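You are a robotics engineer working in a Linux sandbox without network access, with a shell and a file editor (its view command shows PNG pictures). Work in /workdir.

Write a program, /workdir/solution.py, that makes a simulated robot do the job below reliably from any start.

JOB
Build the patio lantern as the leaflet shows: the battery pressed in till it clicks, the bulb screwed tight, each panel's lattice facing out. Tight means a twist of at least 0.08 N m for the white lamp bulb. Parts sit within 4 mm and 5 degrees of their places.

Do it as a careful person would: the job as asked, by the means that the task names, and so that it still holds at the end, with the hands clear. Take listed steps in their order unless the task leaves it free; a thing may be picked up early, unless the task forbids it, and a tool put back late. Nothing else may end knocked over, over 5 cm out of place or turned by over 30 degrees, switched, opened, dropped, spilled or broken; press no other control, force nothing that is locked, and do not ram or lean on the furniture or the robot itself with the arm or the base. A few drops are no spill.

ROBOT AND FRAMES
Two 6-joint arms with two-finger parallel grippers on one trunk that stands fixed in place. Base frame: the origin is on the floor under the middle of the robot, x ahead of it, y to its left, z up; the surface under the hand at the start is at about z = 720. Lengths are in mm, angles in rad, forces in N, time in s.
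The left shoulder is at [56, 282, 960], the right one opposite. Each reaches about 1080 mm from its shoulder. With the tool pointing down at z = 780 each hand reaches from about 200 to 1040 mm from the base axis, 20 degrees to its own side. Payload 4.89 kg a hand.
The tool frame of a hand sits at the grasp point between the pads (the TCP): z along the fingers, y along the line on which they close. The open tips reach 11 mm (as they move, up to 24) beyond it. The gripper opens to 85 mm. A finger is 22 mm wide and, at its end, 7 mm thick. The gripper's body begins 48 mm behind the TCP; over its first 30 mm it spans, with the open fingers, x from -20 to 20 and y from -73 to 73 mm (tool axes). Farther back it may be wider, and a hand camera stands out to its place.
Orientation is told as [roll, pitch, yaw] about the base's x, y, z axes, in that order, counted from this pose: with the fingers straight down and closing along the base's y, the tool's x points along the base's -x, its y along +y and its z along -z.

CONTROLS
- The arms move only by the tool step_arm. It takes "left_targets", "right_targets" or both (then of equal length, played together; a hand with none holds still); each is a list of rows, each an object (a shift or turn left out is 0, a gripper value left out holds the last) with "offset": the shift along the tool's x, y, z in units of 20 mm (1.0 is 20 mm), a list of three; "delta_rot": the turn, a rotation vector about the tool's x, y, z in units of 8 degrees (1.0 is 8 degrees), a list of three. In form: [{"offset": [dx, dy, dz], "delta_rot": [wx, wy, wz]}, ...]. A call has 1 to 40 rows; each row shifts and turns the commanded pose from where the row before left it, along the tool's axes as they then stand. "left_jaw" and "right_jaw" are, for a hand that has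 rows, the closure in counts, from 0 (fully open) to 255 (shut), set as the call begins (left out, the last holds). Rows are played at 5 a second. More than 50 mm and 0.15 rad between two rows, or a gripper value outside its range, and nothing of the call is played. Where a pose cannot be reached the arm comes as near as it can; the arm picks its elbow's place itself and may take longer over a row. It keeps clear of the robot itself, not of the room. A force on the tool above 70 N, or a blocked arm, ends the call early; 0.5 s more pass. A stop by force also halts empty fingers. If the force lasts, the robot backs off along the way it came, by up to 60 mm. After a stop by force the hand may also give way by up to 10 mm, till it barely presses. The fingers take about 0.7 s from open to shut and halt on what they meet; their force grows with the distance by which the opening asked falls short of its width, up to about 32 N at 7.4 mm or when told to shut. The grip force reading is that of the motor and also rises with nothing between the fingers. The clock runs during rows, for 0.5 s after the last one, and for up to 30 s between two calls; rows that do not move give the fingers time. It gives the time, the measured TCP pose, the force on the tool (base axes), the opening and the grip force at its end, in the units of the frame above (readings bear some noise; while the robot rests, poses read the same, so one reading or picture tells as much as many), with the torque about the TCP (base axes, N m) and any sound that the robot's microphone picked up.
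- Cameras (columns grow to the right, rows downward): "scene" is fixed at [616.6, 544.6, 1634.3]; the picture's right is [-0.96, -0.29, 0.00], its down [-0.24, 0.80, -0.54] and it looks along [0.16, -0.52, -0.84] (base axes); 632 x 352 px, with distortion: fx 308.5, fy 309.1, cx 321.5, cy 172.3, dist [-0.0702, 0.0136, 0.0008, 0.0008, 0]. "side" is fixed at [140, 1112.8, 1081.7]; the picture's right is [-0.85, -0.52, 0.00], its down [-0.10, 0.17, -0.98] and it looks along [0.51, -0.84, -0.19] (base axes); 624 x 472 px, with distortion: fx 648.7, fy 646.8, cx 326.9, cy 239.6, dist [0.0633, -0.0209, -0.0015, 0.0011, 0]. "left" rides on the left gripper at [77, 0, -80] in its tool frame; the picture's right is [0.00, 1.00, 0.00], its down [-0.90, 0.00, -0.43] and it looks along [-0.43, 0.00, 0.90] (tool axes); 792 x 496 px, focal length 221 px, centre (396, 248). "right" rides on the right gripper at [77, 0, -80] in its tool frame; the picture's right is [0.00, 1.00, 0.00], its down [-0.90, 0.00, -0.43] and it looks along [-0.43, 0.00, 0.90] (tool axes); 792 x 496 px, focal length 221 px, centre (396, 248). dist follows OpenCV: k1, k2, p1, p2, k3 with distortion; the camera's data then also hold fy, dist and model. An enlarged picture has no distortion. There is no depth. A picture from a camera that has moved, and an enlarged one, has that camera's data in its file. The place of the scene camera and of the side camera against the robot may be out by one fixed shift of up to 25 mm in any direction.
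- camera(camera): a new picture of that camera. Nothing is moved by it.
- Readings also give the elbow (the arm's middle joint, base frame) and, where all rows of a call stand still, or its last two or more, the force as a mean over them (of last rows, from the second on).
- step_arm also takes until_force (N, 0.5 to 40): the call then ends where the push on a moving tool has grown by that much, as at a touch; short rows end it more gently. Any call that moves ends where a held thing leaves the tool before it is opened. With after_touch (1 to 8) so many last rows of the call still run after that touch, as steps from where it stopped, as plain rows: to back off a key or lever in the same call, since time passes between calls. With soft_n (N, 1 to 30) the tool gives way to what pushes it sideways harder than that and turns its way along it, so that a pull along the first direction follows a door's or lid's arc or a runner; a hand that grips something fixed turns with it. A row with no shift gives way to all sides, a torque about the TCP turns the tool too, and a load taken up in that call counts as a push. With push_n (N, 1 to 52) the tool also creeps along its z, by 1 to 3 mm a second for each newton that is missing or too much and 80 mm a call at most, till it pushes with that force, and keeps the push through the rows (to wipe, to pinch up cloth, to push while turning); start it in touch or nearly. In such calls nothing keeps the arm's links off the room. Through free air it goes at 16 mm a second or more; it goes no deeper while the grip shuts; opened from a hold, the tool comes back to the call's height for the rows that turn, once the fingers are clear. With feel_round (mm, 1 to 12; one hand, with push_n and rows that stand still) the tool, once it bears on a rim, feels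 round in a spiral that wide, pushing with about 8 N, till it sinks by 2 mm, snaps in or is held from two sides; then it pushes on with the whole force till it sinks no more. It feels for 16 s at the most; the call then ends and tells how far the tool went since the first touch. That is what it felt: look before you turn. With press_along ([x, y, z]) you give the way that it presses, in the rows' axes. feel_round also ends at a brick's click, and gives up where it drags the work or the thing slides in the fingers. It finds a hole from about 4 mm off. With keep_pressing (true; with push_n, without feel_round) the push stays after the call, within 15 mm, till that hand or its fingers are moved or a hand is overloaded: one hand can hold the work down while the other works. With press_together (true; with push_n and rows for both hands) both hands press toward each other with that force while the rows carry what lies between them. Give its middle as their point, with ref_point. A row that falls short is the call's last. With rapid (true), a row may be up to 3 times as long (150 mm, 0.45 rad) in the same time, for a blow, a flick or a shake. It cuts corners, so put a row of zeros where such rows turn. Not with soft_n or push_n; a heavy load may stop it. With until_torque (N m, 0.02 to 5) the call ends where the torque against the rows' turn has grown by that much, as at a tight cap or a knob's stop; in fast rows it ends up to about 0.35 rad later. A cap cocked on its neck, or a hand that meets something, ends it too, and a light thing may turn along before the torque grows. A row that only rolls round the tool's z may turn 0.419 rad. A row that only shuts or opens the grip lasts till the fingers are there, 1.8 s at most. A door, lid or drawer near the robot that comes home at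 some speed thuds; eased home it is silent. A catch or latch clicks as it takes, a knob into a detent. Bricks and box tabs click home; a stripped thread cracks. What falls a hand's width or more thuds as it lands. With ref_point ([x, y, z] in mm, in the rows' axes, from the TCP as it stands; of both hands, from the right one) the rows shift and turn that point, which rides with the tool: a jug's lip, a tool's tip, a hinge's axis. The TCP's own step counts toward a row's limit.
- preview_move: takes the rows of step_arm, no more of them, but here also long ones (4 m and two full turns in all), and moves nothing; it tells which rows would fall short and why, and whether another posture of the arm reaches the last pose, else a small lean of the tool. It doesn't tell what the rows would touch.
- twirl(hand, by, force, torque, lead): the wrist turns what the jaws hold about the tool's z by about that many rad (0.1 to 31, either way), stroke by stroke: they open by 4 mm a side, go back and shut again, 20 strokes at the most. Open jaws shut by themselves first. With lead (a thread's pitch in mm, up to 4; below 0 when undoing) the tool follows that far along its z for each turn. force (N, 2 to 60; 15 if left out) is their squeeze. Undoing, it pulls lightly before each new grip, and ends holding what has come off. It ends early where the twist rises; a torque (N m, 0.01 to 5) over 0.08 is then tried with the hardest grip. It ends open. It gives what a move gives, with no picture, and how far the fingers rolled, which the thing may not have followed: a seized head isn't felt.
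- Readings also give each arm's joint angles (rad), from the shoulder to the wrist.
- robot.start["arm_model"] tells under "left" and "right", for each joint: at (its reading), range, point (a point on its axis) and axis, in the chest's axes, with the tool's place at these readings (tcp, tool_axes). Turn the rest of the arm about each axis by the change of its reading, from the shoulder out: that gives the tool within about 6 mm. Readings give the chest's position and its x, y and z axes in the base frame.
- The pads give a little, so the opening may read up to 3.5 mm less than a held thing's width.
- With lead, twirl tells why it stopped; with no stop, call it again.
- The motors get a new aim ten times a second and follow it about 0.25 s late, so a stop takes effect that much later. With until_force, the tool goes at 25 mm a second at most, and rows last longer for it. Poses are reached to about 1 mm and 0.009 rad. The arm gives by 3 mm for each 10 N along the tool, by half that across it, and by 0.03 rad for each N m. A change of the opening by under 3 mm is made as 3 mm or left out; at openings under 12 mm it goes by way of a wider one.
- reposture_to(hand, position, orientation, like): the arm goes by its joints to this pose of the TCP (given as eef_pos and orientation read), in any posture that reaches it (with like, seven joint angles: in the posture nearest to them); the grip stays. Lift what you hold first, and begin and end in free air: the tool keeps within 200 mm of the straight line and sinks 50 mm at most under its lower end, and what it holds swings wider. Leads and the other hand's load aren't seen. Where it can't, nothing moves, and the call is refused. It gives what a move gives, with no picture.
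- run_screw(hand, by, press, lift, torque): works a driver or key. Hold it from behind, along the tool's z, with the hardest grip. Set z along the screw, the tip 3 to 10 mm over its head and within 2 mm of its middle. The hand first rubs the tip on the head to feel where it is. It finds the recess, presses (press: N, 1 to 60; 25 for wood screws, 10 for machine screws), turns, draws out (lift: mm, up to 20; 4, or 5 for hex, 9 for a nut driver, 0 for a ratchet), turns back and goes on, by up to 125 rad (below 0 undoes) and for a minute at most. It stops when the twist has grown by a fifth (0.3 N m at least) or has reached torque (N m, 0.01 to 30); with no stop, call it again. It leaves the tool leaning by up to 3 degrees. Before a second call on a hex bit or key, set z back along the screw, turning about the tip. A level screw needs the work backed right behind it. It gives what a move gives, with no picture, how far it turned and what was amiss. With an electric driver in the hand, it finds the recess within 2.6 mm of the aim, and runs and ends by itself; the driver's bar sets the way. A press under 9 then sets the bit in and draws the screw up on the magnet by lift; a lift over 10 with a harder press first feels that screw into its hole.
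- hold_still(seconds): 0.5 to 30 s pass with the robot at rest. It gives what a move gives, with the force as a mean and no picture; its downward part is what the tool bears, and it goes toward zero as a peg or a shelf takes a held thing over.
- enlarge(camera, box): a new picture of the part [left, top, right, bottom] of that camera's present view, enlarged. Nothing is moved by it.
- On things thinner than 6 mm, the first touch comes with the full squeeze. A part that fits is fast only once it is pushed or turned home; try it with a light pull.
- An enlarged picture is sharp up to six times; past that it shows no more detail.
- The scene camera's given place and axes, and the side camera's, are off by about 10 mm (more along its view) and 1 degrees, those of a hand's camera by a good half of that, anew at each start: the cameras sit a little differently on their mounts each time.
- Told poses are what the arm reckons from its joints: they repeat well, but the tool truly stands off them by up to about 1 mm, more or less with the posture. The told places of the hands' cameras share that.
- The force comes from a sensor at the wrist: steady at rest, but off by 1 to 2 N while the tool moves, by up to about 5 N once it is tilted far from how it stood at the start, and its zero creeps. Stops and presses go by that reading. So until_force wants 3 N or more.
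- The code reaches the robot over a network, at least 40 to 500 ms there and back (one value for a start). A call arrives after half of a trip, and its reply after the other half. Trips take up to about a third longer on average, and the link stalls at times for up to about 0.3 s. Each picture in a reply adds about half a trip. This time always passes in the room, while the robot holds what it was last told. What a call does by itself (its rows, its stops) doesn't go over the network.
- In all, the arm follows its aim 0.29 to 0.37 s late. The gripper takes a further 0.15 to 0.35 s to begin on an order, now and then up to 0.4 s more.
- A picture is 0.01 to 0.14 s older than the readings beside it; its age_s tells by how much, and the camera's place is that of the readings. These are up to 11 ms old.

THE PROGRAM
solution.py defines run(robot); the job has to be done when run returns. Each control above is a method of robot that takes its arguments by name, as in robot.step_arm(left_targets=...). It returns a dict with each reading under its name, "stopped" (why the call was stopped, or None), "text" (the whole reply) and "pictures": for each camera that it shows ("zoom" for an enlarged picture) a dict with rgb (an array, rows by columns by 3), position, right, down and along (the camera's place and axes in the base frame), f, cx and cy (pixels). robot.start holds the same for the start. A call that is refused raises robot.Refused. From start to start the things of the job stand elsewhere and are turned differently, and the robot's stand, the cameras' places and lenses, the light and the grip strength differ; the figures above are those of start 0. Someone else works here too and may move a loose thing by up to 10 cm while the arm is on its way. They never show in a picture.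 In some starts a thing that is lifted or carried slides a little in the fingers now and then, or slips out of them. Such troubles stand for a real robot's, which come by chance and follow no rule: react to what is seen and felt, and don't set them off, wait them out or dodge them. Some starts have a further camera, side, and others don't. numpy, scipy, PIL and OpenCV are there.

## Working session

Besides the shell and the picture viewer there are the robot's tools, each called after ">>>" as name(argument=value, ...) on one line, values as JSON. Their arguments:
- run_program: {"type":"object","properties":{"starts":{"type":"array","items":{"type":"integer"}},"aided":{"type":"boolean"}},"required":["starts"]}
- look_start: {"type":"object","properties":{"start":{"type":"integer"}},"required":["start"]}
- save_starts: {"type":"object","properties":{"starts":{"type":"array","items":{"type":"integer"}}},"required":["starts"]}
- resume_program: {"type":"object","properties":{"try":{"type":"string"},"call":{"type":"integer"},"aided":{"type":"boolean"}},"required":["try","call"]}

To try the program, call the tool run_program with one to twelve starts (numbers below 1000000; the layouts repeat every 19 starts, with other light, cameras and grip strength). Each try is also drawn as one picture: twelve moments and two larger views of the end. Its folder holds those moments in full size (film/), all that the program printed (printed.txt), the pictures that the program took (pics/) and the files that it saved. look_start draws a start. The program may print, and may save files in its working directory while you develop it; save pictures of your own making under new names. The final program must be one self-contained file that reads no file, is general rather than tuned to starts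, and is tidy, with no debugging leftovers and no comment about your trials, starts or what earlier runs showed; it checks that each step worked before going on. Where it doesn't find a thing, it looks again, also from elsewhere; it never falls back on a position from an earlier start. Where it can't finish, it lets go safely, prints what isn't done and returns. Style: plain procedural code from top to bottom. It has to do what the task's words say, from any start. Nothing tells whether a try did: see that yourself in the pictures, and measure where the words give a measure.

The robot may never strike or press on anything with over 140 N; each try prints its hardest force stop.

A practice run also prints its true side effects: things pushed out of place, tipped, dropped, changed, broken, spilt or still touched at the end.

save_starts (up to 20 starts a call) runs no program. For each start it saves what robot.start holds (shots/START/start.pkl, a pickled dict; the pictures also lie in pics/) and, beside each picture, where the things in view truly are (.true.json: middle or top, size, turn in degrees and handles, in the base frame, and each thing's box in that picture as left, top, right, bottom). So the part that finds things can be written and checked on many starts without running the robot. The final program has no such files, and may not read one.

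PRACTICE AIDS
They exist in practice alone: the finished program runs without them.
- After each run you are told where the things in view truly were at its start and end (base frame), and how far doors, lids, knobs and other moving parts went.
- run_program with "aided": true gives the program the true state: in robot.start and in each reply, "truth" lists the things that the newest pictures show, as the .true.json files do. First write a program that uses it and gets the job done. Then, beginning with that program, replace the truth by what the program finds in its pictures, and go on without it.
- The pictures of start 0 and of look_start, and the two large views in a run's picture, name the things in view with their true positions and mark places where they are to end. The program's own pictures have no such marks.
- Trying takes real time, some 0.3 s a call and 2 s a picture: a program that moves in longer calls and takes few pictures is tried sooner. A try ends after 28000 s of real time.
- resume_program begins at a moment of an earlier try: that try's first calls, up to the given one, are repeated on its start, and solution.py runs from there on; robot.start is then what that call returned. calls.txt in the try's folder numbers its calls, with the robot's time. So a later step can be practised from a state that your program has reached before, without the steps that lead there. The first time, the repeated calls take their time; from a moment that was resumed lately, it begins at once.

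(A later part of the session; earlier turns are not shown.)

```bash
cd /workdir; grep -H '>>>' runs/021_start*/trace.txt | cut -c6-150; grep -n '>>>' runs/021_start26/trace.txt | head -2; awk '/^[0-9]+ /{n=$1} n>=440&&n<=472' runs/021_start26/trace.txt | cut -c1-200
```

```text
021_start24/trace.txt:>>> Setback: the panel slipped out of the fingers.
021_start24/trace.txt:>>> The lantern is built.
021_start25/trace.txt:>>> Setback: the left camera did not get a good look at the base.
021_start25/trace.txt:>>> Setback: the left camera did not get a good look at the base.
021_start25/trace.txt:>>> Setback: a post is out of its place.
021_start25/trace.txt:>>> Setback: a post is out of its place.
021_start25/trace.txt:>>> The lantern is built.
021_start26/trace.txt:>>> Setback: the fingers missed the base.
021_start26/trace.txt:>>> Setback: a post is out of its place.
021_start26/trace.txt:>>> Setback: there is no place to put the roof down.
021_start26/trace.txt:>>> Setback: there is no place to put the roof down.
021_start26/trace.txt:>>> Setback: there is no place to put the roof down.
021_start26/trace.txt:>>> Setback: there is no place to put the roof down.
021_start26/trace.txt:>>> Setback: there is no place to put the roof down.
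021_start26/trace.txt:>>> Setback: there is no place to put the roof down.
021_start26/trace.txt:>>> Setback: there is no place to put the roof down.
021_start26/trace.txt:>>> Setback: there is no place to put the roof down.
021_start26/trace.txt:>>> Setback: there is no place to put the roof down.
021_start26/trace.txt:>>> Setback: there is no place to put the roof down.
021_start26/trace.txt:>>> Setback: there is no place to put the roof down.
021_start26/trace.txt:>>> Setback: there is no place to put the roof down.
021_start26/trace.txt:>>> Not fitted: post, roof.
021_start27/trace.txt:>>> Setback: a post is out of its place.
021_start27/trace.txt:>>> Setback: a post is out of its place.
021_start27/trace.txt:>>> Setback: a post is out of its place.
021_start27/trace.txt:>>> The lantern is built.
021_start28/trace.txt:>>> Setback: the roof is not where it was.
021_start28/trace.txt:>>> Setback: a post is out of its place.
021_start28/trace.txt:>>> Setback: a post is out of its place.
021_start28/trace.txt:>>> Setback: a post is out of its place.
021_start28/trace.txt:>>> Setback: a post is out of its place.
021_start28/trace.txt:>>> The lantern is built.
021_start29/trace.txt:>>> Setback: a post is out of its place.
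021_start29/trace.txt:>>> Setback: the roof slipped out of the fingers.
021_start29/trace.txt:>>> Setback: a post is out of its place.
021_start29/trace.txt:>>> The lantern is built.
021_start30/trace.txt:>>> Setback: a post is out of its place.
021_start30/trace.txt:>>> Setback: a post is out of its place.
021_start30/trace.txt:>>> The lantern is built.
021_start31/trace.txt:>>> Setback: the bulb is not where it was.
021_start31/trace.txt:>>> Setback: a post is out of its place.
021_start31/trace.txt:>>> Setback: a post is out of its place.
021_start31/trace.txt:>>> The lantern is built.
021_start32/trace.txt:>>> Setback: a post is out of its place.
021_start32/trace.txt:>>> Setback: a post is out of its place.
021_start32/trace.txt:>>> Setback: a post is out of its place.
021_start32/trace.txt:>>> The lantern is built.
021_start33/trace.txt:>>> Setback: a post is out of its place.
021_start33/trace.txt:>>> Setback: a post is out of its place.
021_start33/trace.txt:>>> Setback: a post is out of its place.
021_start33/trace.txt:>>> Setback: a post is out of its place.
021_start33/trace.txt:>>> The lantern is built.
021_start34/trace.txt:>>> Setback: the bulb is not where it was.
021_start34/trace.txt:>>> Setback: a post is out of its place.
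021_start34/trace.txt:>>> Setback: a post is out of its place.
021_start34/trace.txt:>>> The lantern is built.
021_start35/trace.txt:>>> Setback: a post is out of its place.
021_start35/trace.txt:>>> Setback: a post is out of its place.
021_start35/trace.txt:>>> The lantern is built.
287:>>> Setback: the fingers missed the base.
998:>>> Setback: a post is out of its place.
440 t=984 r get_clear 2  [ 676.2   39.  1004.8] F [ 0.8 -0.5 -1.6] o 24.0 HELD roof d=[ 0.1  0.3 -0.4] tilt=0/1 
left mount [-2.9 -2.3  6.9] [-0.51, 0.8, -1.47]
right mount [-7.4 -0.6 -8.9] [0.13, 0.33, -0.21]
  base d=[-1.4 -0.4  0.9] yaw=1.0 tilt=0.4/0
  leaflet d=[-1.3  4.4  0.1] yaw=0.2 tilt=30.0/0
  panel holder d=[-0.5 -0.3  0.5] yaw=1.0 tilt=0.1/0
  post holder d=[-1.6 -0.9 -0.4] yaw=-0.0 tilt=0.0/0
  roof d=[ 0.1 -0.3 -0.4] yaw=0.2 tilt=0.7/0
  battery d=[-1.4 -0.3  0.2] yaw=1.0 tilt=0.4/0
  bulb d=[-1.1 -0.9  0.5] yaw=-0.0 tilt=0.4/0
  post lost
  post d=[-1.4 -0.7  0.2] yaw=1.2 tilt=0.5/0
  post d=[-4.3 -0.1 -0.1] yaw=1.1 tilt=1.2/0
  post d=[-1.6  0.5 -0.5] yaw=1.2 tilt=0.5/0
  panel d=[-2.2 -1.6  1.2] yaw=0.3 tilt=0.3/0
  panel d=[-1.9 -0.8  0.9] yaw=0.2 tilt=0.4/0
  panel d=[-1.  -0.5  0.9] yaw=0.5 tilt=0.5/0
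  panel d=[-2.1  0.   0.7] yaw=1.4 tilt=0.6/0
>>> Setback: there is no place to put the roof down.
left mount [-2.9 -2.3  6.9] [-0.51, 0.8, -1.47]
right mount [-7.4 -0.6 -8.9] [0.13, 0.33, -0.21]
  base d=[-1.4 -0.4  0.9] yaw=1.0 tilt=0.4/0
  leaflet d=[-1.3  4.4  0.1] yaw=0.2 tilt=30.0/0
  panel holder d=[-0.5 -0.3  0.5] yaw=1.0 tilt=0.1/0
  post holder d=[-1.6 -0.9 -0.4] yaw=-0.0 tilt=0.0/0
  roof d=[ 0.1 -0.3 -0.4] yaw=0.2 tilt=0.7/0
  battery d=[-1.4 -0.3  0.2] yaw=1.0 tilt=0.4/0
  bulb d=[-1.1 -0.9  0.5] yaw=-0.0 tilt=0.4/0
  post lost
  post d=[-1.4 -0.7  0.2] yaw=1.2 tilt=0.5/0
  post d=[-4.3 -0.1 -0.1] yaw=1.1 tilt=1.2/0
  post d=[-1.6  0.5 -0.5] yaw=1.2 tilt=0.5/0
  panel d=[-2.2 -1.6  1.2] yaw=0.3 tilt=0.3/0
  panel d=[-1.9 -0.8  0.9] yaw=0.2 tilt=0.4/0
  panel d=[-1.  -0.5  0.9] yaw=0.5 tilt=0.5/0
  panel d=[-2.1  0.   0.7] yaw=1.4 tilt=0.6/0
>>> Setback: there is no place to put the roof down.
441 t=989 l find/man_lookout/travel 20  [ 620.2  199.4 1229.8] F [-0.8  0.4 -0.1] o 25.9  
442 t=992 r find/man_lookout/travel 12  [ 619.4 -199.5 1230.1] F [ 0.7  0.  -1.4] o 24.0 HELD roof d=[-0.7  1.  -0.6] tilt=8/7 
443 survey/find/picture_of enlarge {'camera': 'left', 'box': [102, 0, 672, 357]}
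444 survey/find/picture_of enlarge {'camera': 'right', 'box': [139, 3, 672, 337]}
      cand 443 base 0.80 d=[ 3.7 -0.1  0.5] yaw=1.6 tilt=0.0/0
      cand 443 base 0.46 d=[311.8 153.    0.5] yaw=-6.1 tilt=0.0/0
      cand 443 base 0.40 d=[335.9 153.6   0.5] yaw=-4.7 tilt=0.0/0
      cand 443 base 0.37 d=[374.3 148.6   0.5] yaw=87.4 tilt=0.0/0
      cand 443 base 0.52 d=[  3.5 -11.1   0.5] yaw=4.4 tilt=0.0/0
      cand 444 base 0.30 d=[450.4 460.2   0.5] yaw=172.9 tilt=0.0/0
      cand 444 base 0.35 d=[-108.8  213.7    0.5] yaw=-3.9 tilt=0.0/0
      cand 444 base 0.36 d=[-107.6  226.4    0.5] yaw=-97.1 tilt=0.0/0
      cand 444 base 0.40 d=[448.6 532.8   0.5] yaw=167.5 tilt=0.0/0
      cand 444 base 0.31 d=[433.  514.6   0.5] yaw=168.2 tilt=0.0/0
445 search/close_up/picture_of enlarge {'camera': 'left', 'box': [220, 118, 400, 230]}
      cand 445 base 0.85 d=[3.5 0.4 0.5] yaw=1.4 tilt=0.0/0
      vote 445 11 0
      vote 443 11 0
      vote 444 11 0
      vote 445 12 0
      vote 443 12 0
      vote 444 12 0
      vote 445 13 1.0
      vote 443 13 1.0
      vote 444 13 0
      vote 445 14 1.0
      vote 443 14 1.0
      vote 444 14 0
      cand 443 leaflet 0.99 d=[2.  3.5 0.1] yaw=-0.3 tilt=30.0/0
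      cand 443 leaflet 0.85 d=[0.8 4.3 0.1] yaw=-0.4 tilt=30.0/0
      cand 443 leaflet 0.53 d=[ -27.4 -402.5   -0. ] yaw=1.7 tilt=30.0/0
      cand 443 leaflet 0.48 d=[-410.9  -96.6   -0. ] yaw=1.8 tilt=30.0/0
      cand 443 leaflet 0.55 d=[-410.7 -107.9   -0. ] yaw=1.8 tilt=30.0/0
      cand 444 leaflet 1.00 d=[-319.7 -245.    -0. ] yaw=1.0 tilt=30.0/0
      cand 444 leaflet 0.71 d=[-319.7 -144.6   -0. ] yaw=1.1 tilt=30.0/0
      cand 444 leaflet 0.91 d=[-319.6 -198.7   -0. ] yaw=1.0 tilt=30.0/0
      cand 444 leaflet 0.84 d=[-319.6 -178.7   -0. ] yaw=1.0 tilt=30.0/0
      cand 444 leaflet 0.56 d=[ 19.8 427.4   0. ] yaw=-0.4 tilt=30.0/0
446 search/close_up/picture_of enlarge {'camera': 'left', 'box': [225, 240, 429, 368]}
      cand 446 leaflet 0.97 d=[-1.4  4.3  0.1] yaw=0.2 tilt=30.0/0
      cand 443 panel holder 1.00 d=[-0.3  1.9 -0. ] yaw=1.0 tilt=0.0/0
      cand 443 panel holder 1.00 d=[-0.3  1.9 -0. ] yaw=1.0 tilt=0.0/0
      cand 443 panel holder 1.00 d=[-0.3  1.9 -0. ] yaw=1.0 tilt=0.0/0
      cand 443 panel holder 1.00 d=[-0.3  1.9 -0. ] yaw=1.0 tilt=0.0/0
      cand 443 panel holder 0.73 d=[-11.7  -1.4  -0. ] yaw=1.0 tilt=0.0/0
      cand 444 panel holder 1.00 d=[0.3 1.6 0. ] yaw=-0.0 tilt=0.0/0
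      cand 444 panel holder 1.00 d=[0.3 1.7 0. ] yaw=-0.0 tilt=0.0/0
      cand 444 panel holder 1.00 d=[0.3 1.6 0. ] yaw=-0.0 tilt=0.0/0
      cand 444 panel holder 1.00 d=[0.4 1.7 0. ] yaw=-0.0 tilt=0.0/0
      cand 444 panel holder 0.87 d=[-11.5  -1.5   0. ] yaw=-0.0 tilt=0.0/0
447 search/close_up/picture_of enlarge {'camera': 'left', 'box': [364, 150, 503, 237]}
      cand 447 panel holder 0.97 d=[-0.6  1.8 -0.1] yaw=1.0 tilt=0.0/0
      cand 443 post holder 1.00 d=[ 5.   3.5 -0. ] yaw=1.0 tilt=0.0/0
      cand 443 post holder 1.00 d=[ 5.   3.5 -0. ] yaw=1.0 tilt=0.0/0
      cand 443 post holder 1.00 d=[ 5.   3.5 -0. ] yaw=1.0 tilt=0.0/0
      cand 443 post holder 0.65 d=[  5.8 -18.   -0. ] yaw=0.9 tilt=0.0/0
      cand 443 post holder 0.67 d=[  7.2 -58.2  -0. ] yaw=1.1 tilt=0.0/0
      cand 444 post holder 0.27 d=[246.5 811.    0. ] yaw=-1.5 tilt=0.0/0
      cand 444 post holder 0.47 d=[335.1 719.7   0. ] yaw=-2.2 tilt=0.0/0
      cand 444 post holder 0.27 d=[-251.  -260.7   -0. ] yaw=-1.0 tilt=0.0/0
      cand 444 post holder 0.31 d=[289.4 810.9   0. ] yaw=-1.2 tilt=0.0/0
      cand 444 post holder 0.27 d=[-228.7 -139.6    0. ] yaw=-1.0 tilt=0.0/0
448 search/close_up/picture_of enlarge {'camera': 'left', 'box': [172, 169, 304, 252]}
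      cand 448 post holder 0.97 d=[ 4.3  3.6 -0. ] yaw=1.1 tilt=0.0/0
left mount [-2.9 -2.3  6.9] [-0.51, 0.8, -1.47]
right mount [-7.4 -0.6 -8.9] [0.13, 0.33, -0.21]
  base d=[3.5 0.4 0.5] yaw=1.4 tilt=0.0/0
  leaflet d=[-1.4  4.3  0.1] yaw=0.2 tilt=30.0/0
  panel holder d=[-0.6  1.8 -0.1] yaw=1.0 tilt=0.0/0
  post holder d=[ 4.3  3.6 -0. ] yaw=1.1 tilt=0.0/0
  roof d=[-0.6 -1.  -0.7] yaw=-0.0 tilt=7.5/8
  battery d=[3.5 0.8 0. ] yaw=1.4 tilt=0.0/0
  bulb d=[ 3.5 -0.1  0. ] yaw=-0.0 tilt=0.0/0
  post lost
  post d=[ 3.5 -0.3 -0.5] yaw=1.6 tilt=0.2/0
  post d=[-0.3  1.1 -0.1] yaw=1.5 tilt=1.5/0
  post d=[ 3.3  1.8 -0.5] yaw=1.6 tilt=0.2/0
  panel d=[ 2.3 -1.2  0.5] yaw=0.7 tilt=0.1/0
  panel d=[2.2 0.1 0.6] yaw=0.6 tilt=0.1/0
  panel d=[3.9 0.3 0.6] yaw=0.9 tilt=0.1/0
  panel d=[2.4 1.3 0.7] yaw=1.8 tilt=0.8/0
>>> Setback: there is no place to put the roof down.
left mount [-2.9 -2.3  6.9] [-0.51, 0.8, -1.47]
right mount [-7.4 -0.6 -8.9] [0.13, 0.33, -0.21]
  base d=[3.5 0.4 0.5] yaw=1.4 tilt=0.0/0
  leaflet d=[-1.4  4.3  0.1] yaw=0.2 tilt=30.0/0
  panel holder d=[-0.6  1.8 -0.1] yaw=1.0 tilt=0.0/0
  post holder d=[ 4.3  3.6 -0. ] yaw=1.1 tilt=0.0/0
  roof d=[-0.6 -1.  -0.7] yaw=-0.0 tilt=7.5/8
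  battery d=[3.5 0.8 0. ] yaw=1.4 tilt=0.0/0
  bulb d=[ 3.5 -0.1  0. ] yaw=-0.0 tilt=0.0/0
  post lost
  post d=[ 3.5 -0.3 -0.5] yaw=1.6 tilt=0.2/0
  post d=[-0.3  1.1 -0.1] yaw=1.5 tilt=1.5/0
  post d=[ 3.3  1.8 -0.5] yaw=1.6 tilt=0.2/0
  panel d=[ 2.3 -1.2  0.5] yaw=0.7 tilt=0.1/0
  panel d=[2.2 0.1 0.6] yaw=0.6 tilt=0.1/0
  panel d=[3.9 0.3 0.6] yaw=0.9 tilt=0.1/0
  panel d=[2.4 1.3 0.7] yaw=1.8 tilt=0.8/0
>>> Setback: there is no place to put the roof down.
left mount [-2.9 -2.3  6.9] [-0.51, 0.8, -1.47]
right mount [-7.4 -0.6 -8.9] [0.13, 0.33, -0.21]
  base d=[3.5 0.4 0.5] yaw=1.4 tilt=0.0/0
  leaflet d=[-1.4  4.3  0.1] yaw=0.2 tilt=30.0/0
  panel holder d=[-0.6  1.8 -0.1] yaw=1.0 tilt=0.0/0
  post holder d=[ 4.3  3.6 -0. ] yaw=1.1 tilt=0.0/0
  roof d=[-0.6 -1.  -0.7] yaw=-0.0 tilt=7.5/8
  battery d=[3.5 0.8 0. ] yaw=1.4 tilt=0.0/0
  bulb d=[ 3.5 -0.1  0. ] yaw=-0.0 tilt=0.0/0
  post lost
  post d=[ 3.5 -0.3 -0.5] yaw=1.6 tilt=0.2/0
  post d=[-0.3  1.1 -0.1] yaw=1.5 tilt=1.5/0
  post d=[ 3.3  1.8 -0.5] yaw=1.6 tilt=0.2/0
  panel d=[ 2.3 -1.2  0.5] yaw=0.7 tilt=0.1/0
  panel d=[2.2 0.1 0.6] yaw=0.6 tilt=0.1/0
  panel d=[3.9 0.3 0.6] yaw=0.9 tilt=0.1/0
  panel d=[2.4 1.3 0.7] yaw=1.8 tilt=0.8/0
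>>> Setback: there is no place to put the roof down.
449 t=1028 l find/man_lookout/travel 2  [ 620.2  199.4 1229.9] F [-1.3  1.2  0.2] o 25.9  
450 t=1029 r find/man_lookout/travel 2  [ 620.2 -200.3 1230. ] F [ 1.  -0.2 -1.9] o 24.0 HELD roof d=[-0.9  0.8 -0.7] tilt=8/7 
451 survey/find/picture_of enlarge {'camera': 'left', 'box': [101, 0, 672, 357]}
452 survey/find/picture_of enlarge {'camera': 'right', 'box': [139, 2, 673, 337]}
      cand 451 base 0.79 d=[ 3.8 -0.2  0.5] yaw=1.7 tilt=0.0/0
      cand 451 base 0.43 d=[337.8 158.1   0.5] yaw=-86.9 tilt=0.0/0
      cand 451 base 0.43 d=[311.9 152.3   0.5] yaw=-6.5 tilt=0.0/0
      cand 451 base 0.39 d=[379.8 148.4   0.5] yaw=86.8 tilt=0.0/0
      cand 451 base 0.39 d=[432.3 147.9   0.5] yaw=178.2 tilt=0.0/0
      cand 452 base 0.30 d=[458.2 469.9   0.5] yaw=82.2 tilt=0.0/0
      cand 452 base 0.36 d=[431.9 513.7   0.5] yaw=-179.6 tilt=0.0/0
      cand 452 base 0.36 d=[-109.5  197.8    0.5] yaw=-94.1 tilt=0.0/0
      cand 452 base 0.33 d=[-111.9  228.2    0.5] yaw=175.7 tilt=0.0/0
      cand 452 base 0.31 d=[449.7 459.6   0.5] yaw=80.9 tilt=0.0/0
453 search/close_up/picture_of enlarge {'camera': 'left', 'box': [220, 118, 400, 230]}
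      cand 453 base 0.83 d=[3.5 0.3 0.6] yaw=1.5 tilt=0.0/0
      vote 453 11 0
      vote 451 11 0
      vote 452 11 0
      vote 453 12 0
      vote 451 12 0
      vote 452 12 0
      vote 453 13 1.0
      vote 451 13 1.0
      vote 452 13 0
      vote 453 14 1.0
      vote 451 14 1.0
      vote 452 14 0
      cand 451 leaflet 0.89 d=[1.6 4.  0.1] yaw=-0.5 tilt=30.0/0
      cand 451 leaflet 0.85 d=[0.9 4.2 0. ] yaw=-0.5 tilt=30.0/0
      cand 451 leaflet 0.56 d=[ -27.2 -402.3   -0. ] yaw=1.9 tilt=30.0/0
      cand 451 leaflet 0.53 d=[-410.9  -96.8    0. ] yaw=1.9 tilt=30.0/0
      cand 451 leaflet 0.54 d=[-410.7 -107.7    0. ] yaw=1.9 tilt=30.0/0
      cand 452 leaflet 1.00 d=[-318.7 -224.7   -0. ] yaw=1.1 tilt=30.0/0
      cand 452 leaflet 0.71 d=[-318.8 -145.    -0. ] yaw=1.1 tilt=30.0/0
      cand 452 leaflet 0.97 d=[-318.7 -200.5   -0. ] yaw=1.0 tilt=30.0/0
      cand 452 leaflet 0.81 d=[-318.7 -179.2   -0. ] yaw=1.0 tilt=30.0/0
      cand 452 leaflet 0.72 d=[-319.  -134.3   -0. ] yaw=1.2 tilt=30.0/0
454 search/close_up/picture_of enlarge {'camera': 'left', 'box': [224, 239, 429, 368]}
      cand 454 leaflet 0.98 d=[-1.2  4.3  0.1] yaw=0.1 tilt=30.0/0
      cand 451 panel holder 1.00 d=[-0.2  1.8 -0. ] yaw=1.0 tilt=0.0/0
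      cand 451 panel holder 1.00 d=[-0.2  1.8 -0. ] yaw=1.0 tilt=0.0/0
      cand 451 panel holder 1.00 d=[-0.2  1.8 -0. ] yaw=1.0 tilt=0.0/0
      cand 451 panel holder 1.00 d=[-0.2  1.8 -0. ] yaw=1.0 tilt=0.0/0
      cand 451 panel holder 0.71 d=[-11.3  -1.4   0. ] yaw=1.0 tilt=0.0/0
      cand 452 panel holder 1.00 d=[0.6 1.3 0. ] yaw=-0.0 tilt=0.0/0
      cand 452 panel holder 1.00 d=[0.6 1.3 0. ] yaw=-0.0 tilt=0.0/0
      cand 452 panel holder 1.00 d=[0.6 1.3 0. ] yaw=-0.0 tilt=0.0/0
      cand 452 panel holder 1.00 d=[0.7 1.4 0. ] yaw=-0.0 tilt=0.0/0
      cand 452 panel holder 0.87 d=[-11.2  -1.8   0. ] yaw=-0.1 tilt=0.0/0
455 search/close_up/picture_of enlarge {'camera': 'left', 'box': [364, 150, 503, 237]}
      cand 455 panel holder 0.97 d=[-0.6  1.8 -0.1] yaw=1.0 tilt=0.0/0
      cand 451 post holder 1.00 d=[ 5.   3.2 -0. ] yaw=1.2 tilt=0.0/0
      cand 451 post holder 1.00 d=[ 5.   3.2 -0. ] yaw=1.2 tilt=0.0/0
      cand 451 post holder 1.00 d=[ 5.   3.1 -0. ] yaw=1.2 tilt=0.0/0
      cand 451 post holder 0.66 d=[  5.9 -18.3  -0. ] yaw=1.2 tilt=0.0/0
      cand 451 post holder 0.52 d=[-21.4  64.3   0. ] yaw=1.2 tilt=0.0/0
      cand 452 post holder 0.35 d=[247.9 810.5  -0. ] yaw=-1.5 tilt=0.0/0
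      cand 452 post holder 0.43 d=[335.8 719.6   0. ] yaw=-2.0 tilt=0.0/0
      cand 452 post holder 0.29 d=[-251. -157.   -0.] yaw=-0.8 tilt=0.0/0
      cand 452 post holder 0.29 d=[-230.8 -273.2    0. ] yaw=-2.6 tilt=0.0/0
      cand 452 post holder 0.33 d=[290.7 810.6  -0. ] yaw=-1.2 tilt=0.0/0
456 search/close_up/picture_of enlarge {'camera': 'left', 'box': [171, 169, 303, 252]}
      cand 456 post holder 0.97 d=[ 4.3  3.6 -0. ] yaw=1.1 tilt=0.0/0
left mount [-2.9 -2.3  6.9] [-0.51, 0.8, -1.47]
right mount [-7.4 -0.6 -8.9] [0.13, 0.33, -0.21]
  base d=[3.5 0.3 0.6] yaw=1.5 tilt=0.0/0
  leaflet d=[-1.2  4.3  0.1] yaw=0.1 tilt=30.0/0
  panel holder d=[-0.6  1.8 -0.1] yaw=1.0 tilt=0.0/0
  post holder d=[ 4.3  3.6 -0. ] yaw=1.1 tilt=0.0/0
  roof d=[-0.8 -0.8 -0.8] yaw=-0.0 tilt=7.5/8
  battery d=[3.4 0.7 0.1] yaw=1.5 tilt=0.0/0
  bulb d=[ 3.5 -0.2  0.1] yaw=-0.0 tilt=0.0/0
  post lost
  post d=[ 3.5 -0.5 -0.5] yaw=1.7 tilt=0.2/0
  post d=[-0.5  1.1 -0.1] yaw=1.6 tilt=1.5/0
  post d=[ 3.3  1.8 -0.5] yaw=1.7 tilt=0.2/0
  panel d=[ 2.2 -1.4  0.5] yaw=0.8 tilt=0.1/0
  panel d=[ 2.  -0.   0.6] yaw=0.7 tilt=0.1/0
  panel d=[3.9 0.3 0.6] yaw=1.0 tilt=0.1/0
  panel d=[2.3 1.3 0.7] yaw=1.9 tilt=0.8/0
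>>> Setback: there is no place to put the roof down.
left mount [-2.9 -2.3  6.9] [-0.51, 0.8, -1.47]
right mount [-7.4 -0.6 -8.9] [0.13, 0.33, -0.21]
  base d=[3.5 0.3 0.6] yaw=1.5 tilt=0.0/0
  leaflet d=[-1.2  4.3  0.1] yaw=0.1 tilt=30.0/0
  panel holder d=[-0.6  1.8 -0.1] yaw=1.0 tilt=0.0/0
  post holder d=[ 4.3  3.6 -0. ] yaw=1.1 tilt=0.0/0
  roof d=[-0.8 -0.8 -0.8] yaw=-0.0 tilt=7.5/8
  battery d=[3.4 0.7 0.1] yaw=1.5 tilt=0.0/0
  bulb d=[ 3.5 -0.2  0.1] yaw=-0.0 tilt=0.0/0
  post lost
  post d=[ 3.5 -0.5 -0.5] yaw=1.7 tilt=0.2/0
  post d=[-0.5  1.1 -0.1] yaw=1.6 tilt=1.5/0
  post d=[ 3.3  1.8 -0.5] yaw=1.7 tilt=0.2/0
  panel d=[ 2.2 -1.4  0.5] yaw=0.8 tilt=0.1/0
  panel d=[ 2.  -0.   0.6] yaw=0.7 tilt=0.1/0
  panel d=[3.9 0.3 0.6] yaw=1.0 tilt=0.1/0
  panel d=[2.3 1.3 0.7] yaw=1.9 tilt=0.8/0
>>> Setback: there is no place to put the roof down.
left mount [-2.9 -2.3  6.9] [-0.51, 0.8, -1.47]
right mount [-7.4 -0.6 -8.9] [0.13, 0.33, -0.21]
  base d=[3.5 0.3 0.6] yaw=1.5 tilt=0.0/0
  leaflet d=[-1.2  4.3  0.1] yaw=0.1 tilt=30.0/0
  panel holder d=[-0.6  1.8 -0.1] yaw=1.0 tilt=0.0/0
  post holder d=[ 4.3  3.6 -0. ] yaw=1.1 tilt=0.0/0
  roof d=[-0.8 -0.8 -0.8] yaw=-0.0 tilt=7.5/8
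  battery d=[3.4 0.7 0.1] yaw=1.5 tilt=0.0/0
  bulb d=[ 3.5 -0.2  0.1] yaw=-0.0 tilt=0.0/0
  post lost
  post d=[ 3.5 -0.5 -0.5] yaw=1.7 tilt=0.2/0
  post d=[-0.5  1.1 -0.1] yaw=1.6 tilt=1.5/0
  post d=[ 3.3  1.8 -0.5] yaw=1.7 tilt=0.2/0
  panel d=[ 2.2 -1.4  0.5] yaw=0.8 tilt=0.1/0
  panel d=[ 2.  -0.   0.6] yaw=0.7 tilt=0.1/0
  panel d=[3.9 0.3 0.6] yaw=1.0 tilt=0.1/0
  panel d=[2.3 1.3 0.7] yaw=1.9 tilt=0.8/0
>>> Setback: there is no place to put the roof down.
457 t=1064 l find/man_lookout/travel 2  [ 620.2  199.5 1229.9] F [-1.5  0.8  0.4] o 25.9  
458 t=1065 r find/man_lookout/travel 2  [ 620.3 -200.3 1230. ] F [ 1.  -0.5 -1.4] o 24.0 HELD roof d=[-0.7  0.8 -0.7] tilt=8/8 
459 survey/find/picture_of enlarge {'camera': 'left', 'box': [101, 0, 672, 357]}
460 survey/find/picture_of enlarge {'camera': 'right', 'box': [139, 2, 675, 338]}
      cand 459 base 0.79 d=[ 3.9 -0.2  0.5] yaw=1.7 tilt=0.0/0
      cand 459 base 0.44 d=[337.9 158.1   0.5] yaw=-87.0 tilt=0.0/0
      cand 459 base 0.42 d=[314.7 157.9   0.5] yaw=-93.7 tilt=0.0/0
      cand 459 base 0.40 d=[380.1 149.4   0.5] yaw=88.0 tilt=0.0/0
      cand 459 base 0.55 d=[-1.4 16.2  0.5] yaw=-89.4 tilt=0.0/0
      cand 460 base 0.33 d=[448.2 458.3   0.5] yaw=170.7 tilt=0.0/0
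      cand 460 base 0.30 d=[-114.9  146.4    0.5] yaw=178.3 tilt=0.0/0
      cand 460 base 0.26 d=[465.  471.    0.5] yaw=158.4 tilt=0.0/0
      cand 460 base 0.34 d=[-107.5  222.9    0.5] yaw=90.8 tilt=0.0/0
      cand 460 base 0.35 d=[-104.8  225.9    0.5] yaw=-7.9 tilt=0.0/0
461 search/close_up/picture_of enlarge {'camera': 'left', 'box': [220, 118, 400, 230]}
      cand 461 base 0.84 d=[3.5 0.4 0.6] yaw=1.4 tilt=0.0/0
      vote 461 11 0
      vote 459 11 0
      vote 460 11 0
      vote 461 12 0
      vote 459 12 0
      vote 460 12 0
      vote 461 13 1.0
      vote 459 13 1.0
      vote 460 13 0
      vote 461 14 1.0
      vote 459 14 1.0
      vote 460 14 0
      cand 459 leaflet 0.91 d=[1.6 4.  0.1] yaw=-0.5 tilt=30.0/0
      cand 459 leaflet 0.86 d=[0.9 4.3 0.1] yaw=-0.5 tilt=30.0/0
      cand 459 leaflet 0.54 d=[ -27.5 -402.1   -0. ] yaw=1.8 tilt=30.0/0
      cand 459 leaflet 0.52 d=[-410.8  -97.1   -0. ] yaw=1.8 tilt=30.0/0
      cand 459 leaflet 0.56 d=[-410.7 -108.2   -0. ] yaw=1.9 tilt=30.0/0
      cand 460 leaflet 0.97 d=[-318.5 -201.7   -0. ] yaw=0.6 tilt=30.0/0
      cand 460 leaflet 0.59 d=[-314.4 -143.3   -0. ] yaw=-1.0 tilt=30.0/0
      cand 460 leaflet 0.56 d=[-314.6 -183.5   -0. ] yaw=-2.1 tilt=30.0/0
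      cand 460 leaflet 0.68 d=[167.1 512.8  -0. ] yaw=-1.5 tilt=30.0/0
      cand 460 leaflet 0.32 d=[-316.6 -119.1    0. ] yaw=-2.0 tilt=30.0/0
462 search/close_up/picture_of enlarge {'camera': 'left', 'box': [224, 239, 429, 368]}
      cand 462 leaflet 0.98 d=[-1.2  4.3  0.1] yaw=0.1 tilt=30.0/0
      cand 459 panel holder 1.00 d=[-0.3  1.7 -0. ] yaw=1.0 tilt=0.0/0
      cand 459 panel holder 1.00 d=[-0.3  1.7 -0. ] yaw=1.0 tilt=0.0/0
      cand 459 panel holder 1.00 d=[-0.3  1.7 -0. ] yaw=1.0 tilt=0.0/0
      cand 459 panel holder 1.00 d=[-0.2  1.8 -0. ] yaw=1.0 tilt=0.0/0
      cand 459 panel holder 0.72 d=[-11.4  -1.4  -0. ] yaw=1.0 tilt=0.0/0
      cand 460 panel holder 0.99 d=[0.5 1.5 0. ] yaw=-0.0 tilt=0.0/0
      cand 460 panel holder 0.99 d=[0.5 1.6 0. ] yaw=-0.0 tilt=0.0/0
      cand 460 panel holder 0.99 d=[0.5 1.5 0. ] yaw=-0.0 tilt=0.0/0
      cand 460 panel holder 0.99 d=[0.6 1.6 0. ] yaw=-0.0 tilt=0.0/0
      cand 460 panel holder 0.83 d=[-11.   -1.6   0. ] yaw=0.0 tilt=0.0/0
463 search/close_up/picture_of enlarge {'camera': 'left', 'box': [364, 150, 503, 237]}
      cand 463 panel holder 0.97 d=[-0.6  1.8 -0.1] yaw=1.0 tilt=0.0/0
      cand 459 post holder 1.00 d=[ 4.9  3.3 -0. ] yaw=1.1 tilt=0.0/0
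      cand 459 post holder 1.00 d=[ 5.   3.3 -0. ] yaw=1.1 tilt=0.0/0
      cand 459 post holder 1.00 d=[ 5.   3.3 -0. ] yaw=1.1 tilt=0.0/0
      cand 459 post holder 0.66 d=[  5.8 -18.2  -0. ] yaw=1.3 tilt=0.0/0
      cand 459 post holder 0.65 d=[  7.2 -58.5   0. ] yaw=1.2 tilt=0.0/0
      cand 460 post holder 0.36 d=[310.5 808.8   0. ] yaw=-2.8 tilt=0.0/0
      cand 460 post holder 0.47 d=[335.7 719.9   0. ] yaw=-2.3 tilt=0.0/0
      cand 460 post holder 0.29 d=[-251.1 -155.5   -0. ] yaw=-0.9 tilt=0.0/0
      cand 460 post holder 0.30 d=[-229.2 -157.     0. ] yaw=-1.5 tilt=0.0/0
      cand 460 post holder 0.35 d=[289.1 809.3  -0. ] yaw=-2.9 tilt=0.0/0
464 search/close_up/picture_of enlarge {'camera': 'left', 'box': [171, 169, 303, 252]}
      cand 464 post holder 0.97 d=[ 4.3  3.6 -0. ] yaw=1.1 tilt=0.0/0
left mount [-2.9 -2.3  6.9] [-0.51, 0.8, -1.47]
right mount [-7.4 -0.6 -8.9] [0.13, 0.33, -0.21]
  base d=[3.5 0.4 0.6] yaw=1.4 tilt=0.0/0
  leaflet d=[-1.2  4.3  0.1] yaw=0.1 tilt=30.0/0
  panel holder d=[-0.6  1.8 -0.1] yaw=1.0 tilt=0.0/0
  post holder d=[ 4.3  3.6 -0. ] yaw=1.1 tilt=0.0/0
  roof d=[-0.6 -0.8 -0.8] yaw=-0.5 tilt=7.5/8
  battery d=[3.5 0.8 0.1] yaw=1.4 tilt=0.0/0
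  bulb d=[ 3.5 -0.1  0.1] yaw=0.0 tilt=0.0/0
  post lost
  post d=[ 3.5 -0.3 -0.5] yaw=1.6 tilt=0.2/0
  post d=[-0.2  1.1 -0.1] yaw=1.5 tilt=1.5/0
  post d=[ 3.3  1.8 -0.5] yaw=1.6 tilt=0.2/0
  panel d=[ 2.3 -1.2  0.5] yaw=0.7 tilt=0.1/0
  panel d=[2.2 0.1 0.6] yaw=0.6 tilt=0.1/0
  panel d=[3.8 0.4 0.6] yaw=0.9 tilt=0.1/0
  panel d=[2.4 1.2 0.7] yaw=1.7 tilt=0.8/0
>>> Setback: there is no place to put the roof down.
left mount [-2.9 -2.3  6.9] [-0.51, 0.8, -1.47]
right mount [-7.4 -0.6 -8.9] [0.13, 0.33, -0.21]
  base d=[3.5 0.4 0.6] yaw=1.4 tilt=0.0/0
  leaflet d=[-1.2  4.3  0.1] yaw=0.1 tilt=30.0/0
  panel holder d=[-0.6  1.8 -0.1] yaw=1.0 tilt=0.0/0
  post holder d=[ 4.3  3.6 -0. ] yaw=1.1 tilt=0.0/0
  roof d=[-0.6 -0.8 -0.8] yaw=-0.5 tilt=7.5/8
  battery d=[3.5 0.8 0.1] yaw=1.4 tilt=0.0/0
  bulb d=[ 3.5 -0.1  0.1] yaw=0.0 tilt=0.0/0
  post lost
  post d=[ 3.5 -0.3 -0.5] yaw=1.6 tilt=0.2/0
  post d=[-0.2  1.1 -0.1] yaw=1.5 tilt=1.5/0
  post d=[ 3.3  1.8 -0.5] yaw=1.6 tilt=0.2/0
  panel d=[ 2.3 -1.2  0.5] yaw=0.7 tilt=0.1/0
  panel d=[2.2 0.1 0.6] yaw=0.6 tilt=0.1/0
  panel d=[3.8 0.4 0.6] yaw=0.9 tilt=0.1/0
  panel d=[2.4 1.2 0.7] yaw=1.7 tilt=0.8/0
>>> Setback: there is no place to put the roof down.
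left mount [-2.9 -2.3  6.9] [-0.51, 0.8, -1.47]
right mount [-7.4 -0.6 -8.9] [0.13, 0.33, -0.21]
  base d=[3.5 0.4 0.6] yaw=1.4 tilt=0.0/0
  leaflet d=[-1.2  4.3  0.1] yaw=0.1 tilt=30.0/0
  panel holder d=[-0.6  1.8 -0.1] yaw=1.0 tilt=0.0/0
  post holder d=[ 4.3  3.6 -0. ] yaw=1.1 tilt=0.0/0
  roof d=[-0.6 -0.8 -0.8] yaw=-0.5 tilt=7.5/8
  battery d=[3.5 0.8 0.1] yaw=1.4 tilt=0.0/0
  bulb d=[ 3.5 -0.1  0.1] yaw=0.0 tilt=0.0/0
  post lost
  post d=[ 3.5 -0.3 -0.5] yaw=1.6 tilt=0.2/0
  post d=[-0.2  1.1 -0.1] yaw=1.5 tilt=1.5/0
  post d=[ 3.3  1.8 -0.5] yaw=1.6 tilt=0.2/0
  panel d=[ 2.3 -1.2  0.5] yaw=0.7 tilt=0.1/0
  panel d=[2.2 0.1 0.6] yaw=0.6 tilt=0.1/0
  panel d=[3.8 0.4 0.6] yaw=0.9 tilt=0.1/0
  panel d=[2.4 1.2 0.7] yaw=1.7 tilt=0.8/0
>>> Setback: there is no place to put the roof down.
left mount [-2.9 -2.3  6.9] [-0.51, 0.8, -1.47]
right mount [-7.4 -0.6 -8.9] [0.13, 0.33, -0.21]
  base d=[3.5 0.4 0.6] yaw=1.4 tilt=0.0/0
  leaflet d=[-1.2  4.3  0.1] yaw=0.1 tilt=30.0/0
  panel holder d=[-0.6  1.8 -0.1] yaw=1.0 tilt=0.0/0
  post holder d=[ 4.3  3.6 -0. ] yaw=1.1 tilt=0.0/0
  roof d=[-0.6 -0.8 -0.8] yaw=-0.5 tilt=7.5/8
  battery d=[3.5 0.8 0.1] yaw=1.4 tilt=0.0/0
  bulb d=[ 3.5 -0.1  0.1] yaw=0.0 tilt=0.0/0
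  post lost
  post d=[ 3.5 -0.3 -0.5] yaw=1.6 tilt=0.2/0
  post d=[-0.2  1.1 -0.1] yaw=1.5 tilt=1.5/0
  post d=[ 3.3  1.8 -0.5] yaw=1.6 tilt=0.2/0
  panel d=[ 2.3 -1.2  0.5] yaw=0.7 tilt=0.1/0
  panel d=[2.2 0.1 0.6] yaw=0.6 tilt=0.1/0
  panel d=[3.8 0.4 0.6] yaw=0.9 tilt=0.1/0
  panel d=[2.4 1.2 0.7] yaw=1.7 tilt=0.8/0
>>> Setback: there is no place to put the roof down.
465 t=1106 r unload/glide 40 {'until_force': 4} [ 620.5 -199.9 1028. ] F [ 1.2 -0.9 -1.1] o 24.0 HELD roof d=[-0.5  0.4 -0.7] tilt=8/8 
466 t=1114 r unload/glide 40 {'until_force': 4} [ 621.6 -199.9  826.4] F [ 1.2 -0.6 -0.9] o 24.0 HELD roof d=[-0.5  0.4 -1.3] tilt=8/8 
467 t=1117 r unload/glide 22 {'until_force': 4} [ 621.7 -200.3  785.9] F [ 1.3 -0.8 -1.1] o 24.0 HELD roof d=[-0.4  0.8 -0.8] tilt=5/8 ["stopped in row 10 (right hand): the force on the tool changed b
468 t=1119 r unload/let_go/set_jaws 2 {'right_jaw': 117} [ 621.7 -200.2  786.2] F [ 1.5 -0.4  0.5] o 46.4  
469 t=1121 r let_go/go/glide 5  [ 621.6 -200.   832. ] F [ 1.5 -0.6  0.1] o 46.4  
470 t=1125 l park/travel 14  [ 470.4  539.9 1080.4] F [-1.3 -0.2  0.1] o 25.9  
471 t=1126 r park/travel 3  [ 620.7 -200.5  939.7] F [ 1.  -0.5  0.8] o 46.4  
472 t=1130 r park/travel 14  [ 469.5 -540.6 1079.3] F [1.6 0.  0.3] o 46.4  
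>>> Not fitted: post, roof.
```

```bash
cd /workdir && for s in 25 27 28 30 31; do echo == $s; grep -B12 '>>> Setback: a post is out' runs/021_start$s/trace.txt | grep -E 'fit .* post|>>>' | cut -c1-110 | sed 's/^ *//' ; done | head -70
```

```text
== 25
fit [427, 428] post 1.00 d=[-1.7 -0.6 -0.7] yaw=-0.1 tilt=0.7/0
fit [427, 428] post 0.98 d=[ 0.1 -0.8 -0.6] yaw=1.1 tilt=0.4/0
fit [427, 428] post 0.87 d=[ 8.  -6.4 -2.1] yaw=0.7 tilt=7.1/0
>>> Setback: a post is out of its place.
fit [464, 465] post 0.98 d=[-1.7 -0.7 -0.9] yaw=-0.1 tilt=0.7/0
fit [464, 465] post 0.92 d=[ 0.3 -1.  -0.7] yaw=1.3 tilt=0.8/0
fit [464, 465] post 0.85 d=[ 5.9 -5.  -1.5] yaw=0.2 tilt=5.3/0
>>> Setback: a post is out of its place.
== 27
fit [362, 363] post 0.60 d=[-5.5 -8.7  0. ] yaw=-0.9 tilt=6.8/0
fit [362, 363] post 0.97 d=[-0.4 -0.7  0.2] yaw=1.0 tilt=0.3/0
fit [362, 363] post 0.97 d=[ 0.2 -1.7  0.8] yaw=-0.7 tilt=0.4/0
fit [362, 363] post 0.90 d=[-0.  -1.3  0.5] yaw=0.9 tilt=0.5/0
>>> Setback: a post is out of its place.
fit [462, 463] post 0.98 d=[-1.3 -0.4 -0.3] yaw=-0.5 tilt=0.1/0
fit [462, 463] post 0.95 d=[-1.  -0.2  0.1] yaw=-1.1 tilt=0.1/0
fit [462, 463] post 0.86 d=[-0.2  1.3 -0.2] yaw=1.7 tilt=0.8/0
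fit [465, 466] post 1.00 d=[ 4.1 -7.4 -0.4] yaw=-1.1 tilt=6.0/0
>>> Setback: a post is out of its place.
fit [502, 503] post 0.98 d=[-2.1 -0.6 -0.7] yaw=-0.9 tilt=1.1/0
fit [502, 503] post 0.96 d=[-1.3 -0.5 -0.2] yaw=-0.2 tilt=0.6/0
fit [502, 503] post 0.92 d=[-0.9  1.3 -0.7] yaw=1.5 tilt=0.9/0
fit [505, 506] post 0.98 d=[ 4.2 -7.1 -0.6] yaw=-0.2 tilt=5.4/0
>>> Setback: a post is out of its place.
== 28
fit [411, 412] post 0.59 d=[-8.3 -3.4 -0.6] yaw=-0.2 tilt=5.9/0
fit [411, 412] post 1.00 d=[ 0.2  0.1 -0.1] yaw=0.3 tilt=0.0/0
fit [411, 412] post 0.96 d=[ 1.1 -0.3 -0.4] yaw=-0.8 tilt=0.2/0
fit [411, 412] post 0.91 d=[ 0.5 -0.9 -0.4] yaw=-0.6 tilt=0.2/0
>>> Setback: a post is out of its place.
fit [473, 474] post 0.62 d=[-8.8 -4.  -0.5] yaw=-0.5 tilt=6.1/0
fit [473, 474] post 0.96 d=[-0.2 -0.9  0.1] yaw=1.1 tilt=0.0/0
fit [473, 474] post 0.94 d=[ 0.7 -0.4 -0.3] yaw=-0.5 tilt=0.1/0
fit [473, 474] post 1.00 d=[ 0.4 -1.1 -0.1] yaw=-0.5 tilt=0.2/0
>>> Setback: a post is out of its place.
fit [532, 533] post 0.92 d=[-1.3  0.3  0.2] yaw=-0.9 tilt=1.0/0
fit [532, 533] post 0.51 d=[-6.  -3.4 -0.2] yaw=-0.7 tilt=3.7/0
fit [532, 533] post 0.87 d=[ 0.2 -0.  -0.2] yaw=-0.4 tilt=0.6/0
>>> Setback: a post is out of its place.
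fit [566, 567] post 0.96 d=[-2.  -0.8  0.1] yaw=-1.0 tilt=0.3/0
fit [566, 567] post 0.87 d=[-1.1 -6.6  0.1] yaw=-0.2 tilt=4.0/0
fit [566, 567] post 0.93 d=[-0.6 -0.3 -0.2] yaw=-0.2 tilt=0.4/0
>>> Setback: a post is out of its place.
== 30
fit [418, 419] post 0.96 d=[-0.7 -0.7 -0.6] yaw=-0.6 tilt=0.2/0
fit [418, 419] post 1.00 d=[ 0.  -0.8 -0.3] yaw=-1.4 tilt=0.2/0
fit [418, 419] post 0.89 d=[ 0.2 -0.1 -0.2] yaw=1.1 tilt=0.7/0
fit [421, 422] post 1.00 d=[ 4.5 -8.6 -0.9] yaw=-1.3 tilt=6.2/0
>>> Setback: a post is out of its place.
fit [456, 457] post 0.98 d=[ 0.2 -1.7 -0.7] yaw=-0.6 tilt=0.5/0
fit [456, 457] post 1.00 d=[ 0.7 -1.4 -0.4] yaw=-0.0 tilt=0.7/0
fit [456, 457] post 0.92 d=[ 0.4 -0.2 -0.3] yaw=1.0 tilt=0.7/0
fit [459, 460] post 1.00 d=[ 3.6 -6.8 -0.7] yaw=-0.2 tilt=5.3/0
>>> Setback: a post is out of its place.
== 31
fit [398, 399] post 0.96 d=[-0.8 -0.3 -0.3] yaw=-1.0 tilt=0.3/0
fit [398, 399] post 0.97 d=[-0.6  0.3 -0.3] yaw=0.6 tilt=0.3/0
fit [398, 399] post 1.00 d=[-2.1 -0.8 -0. ] yaw=-0.3 tilt=0.8/0
fit [401, 402] post 1.00 d=[ 7.7 -7.6 -1. ] yaw=-0.4 tilt=8.3/0
>>> Setback: a post is out of its place.
fit [435, 436] post 0.95 d=[-0.9 -0.2  0.2] yaw=0.3 tilt=0.5/0
fit [435, 436] post 0.98 d=[-0.3 -0.3 -0.2] yaw=0.8 tilt=0.2/0
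fit [435, 436] post 0.97 d=[-1.8 -1.2 -0. ] yaw=-0.3 tilt=0.2/0
fit [438, 439] post 1.00 d=[ 7.8 -7.7 -0.6] yaw=-0.2 tilt=7.6/0
>>> Setback: a post is out of its place.
```

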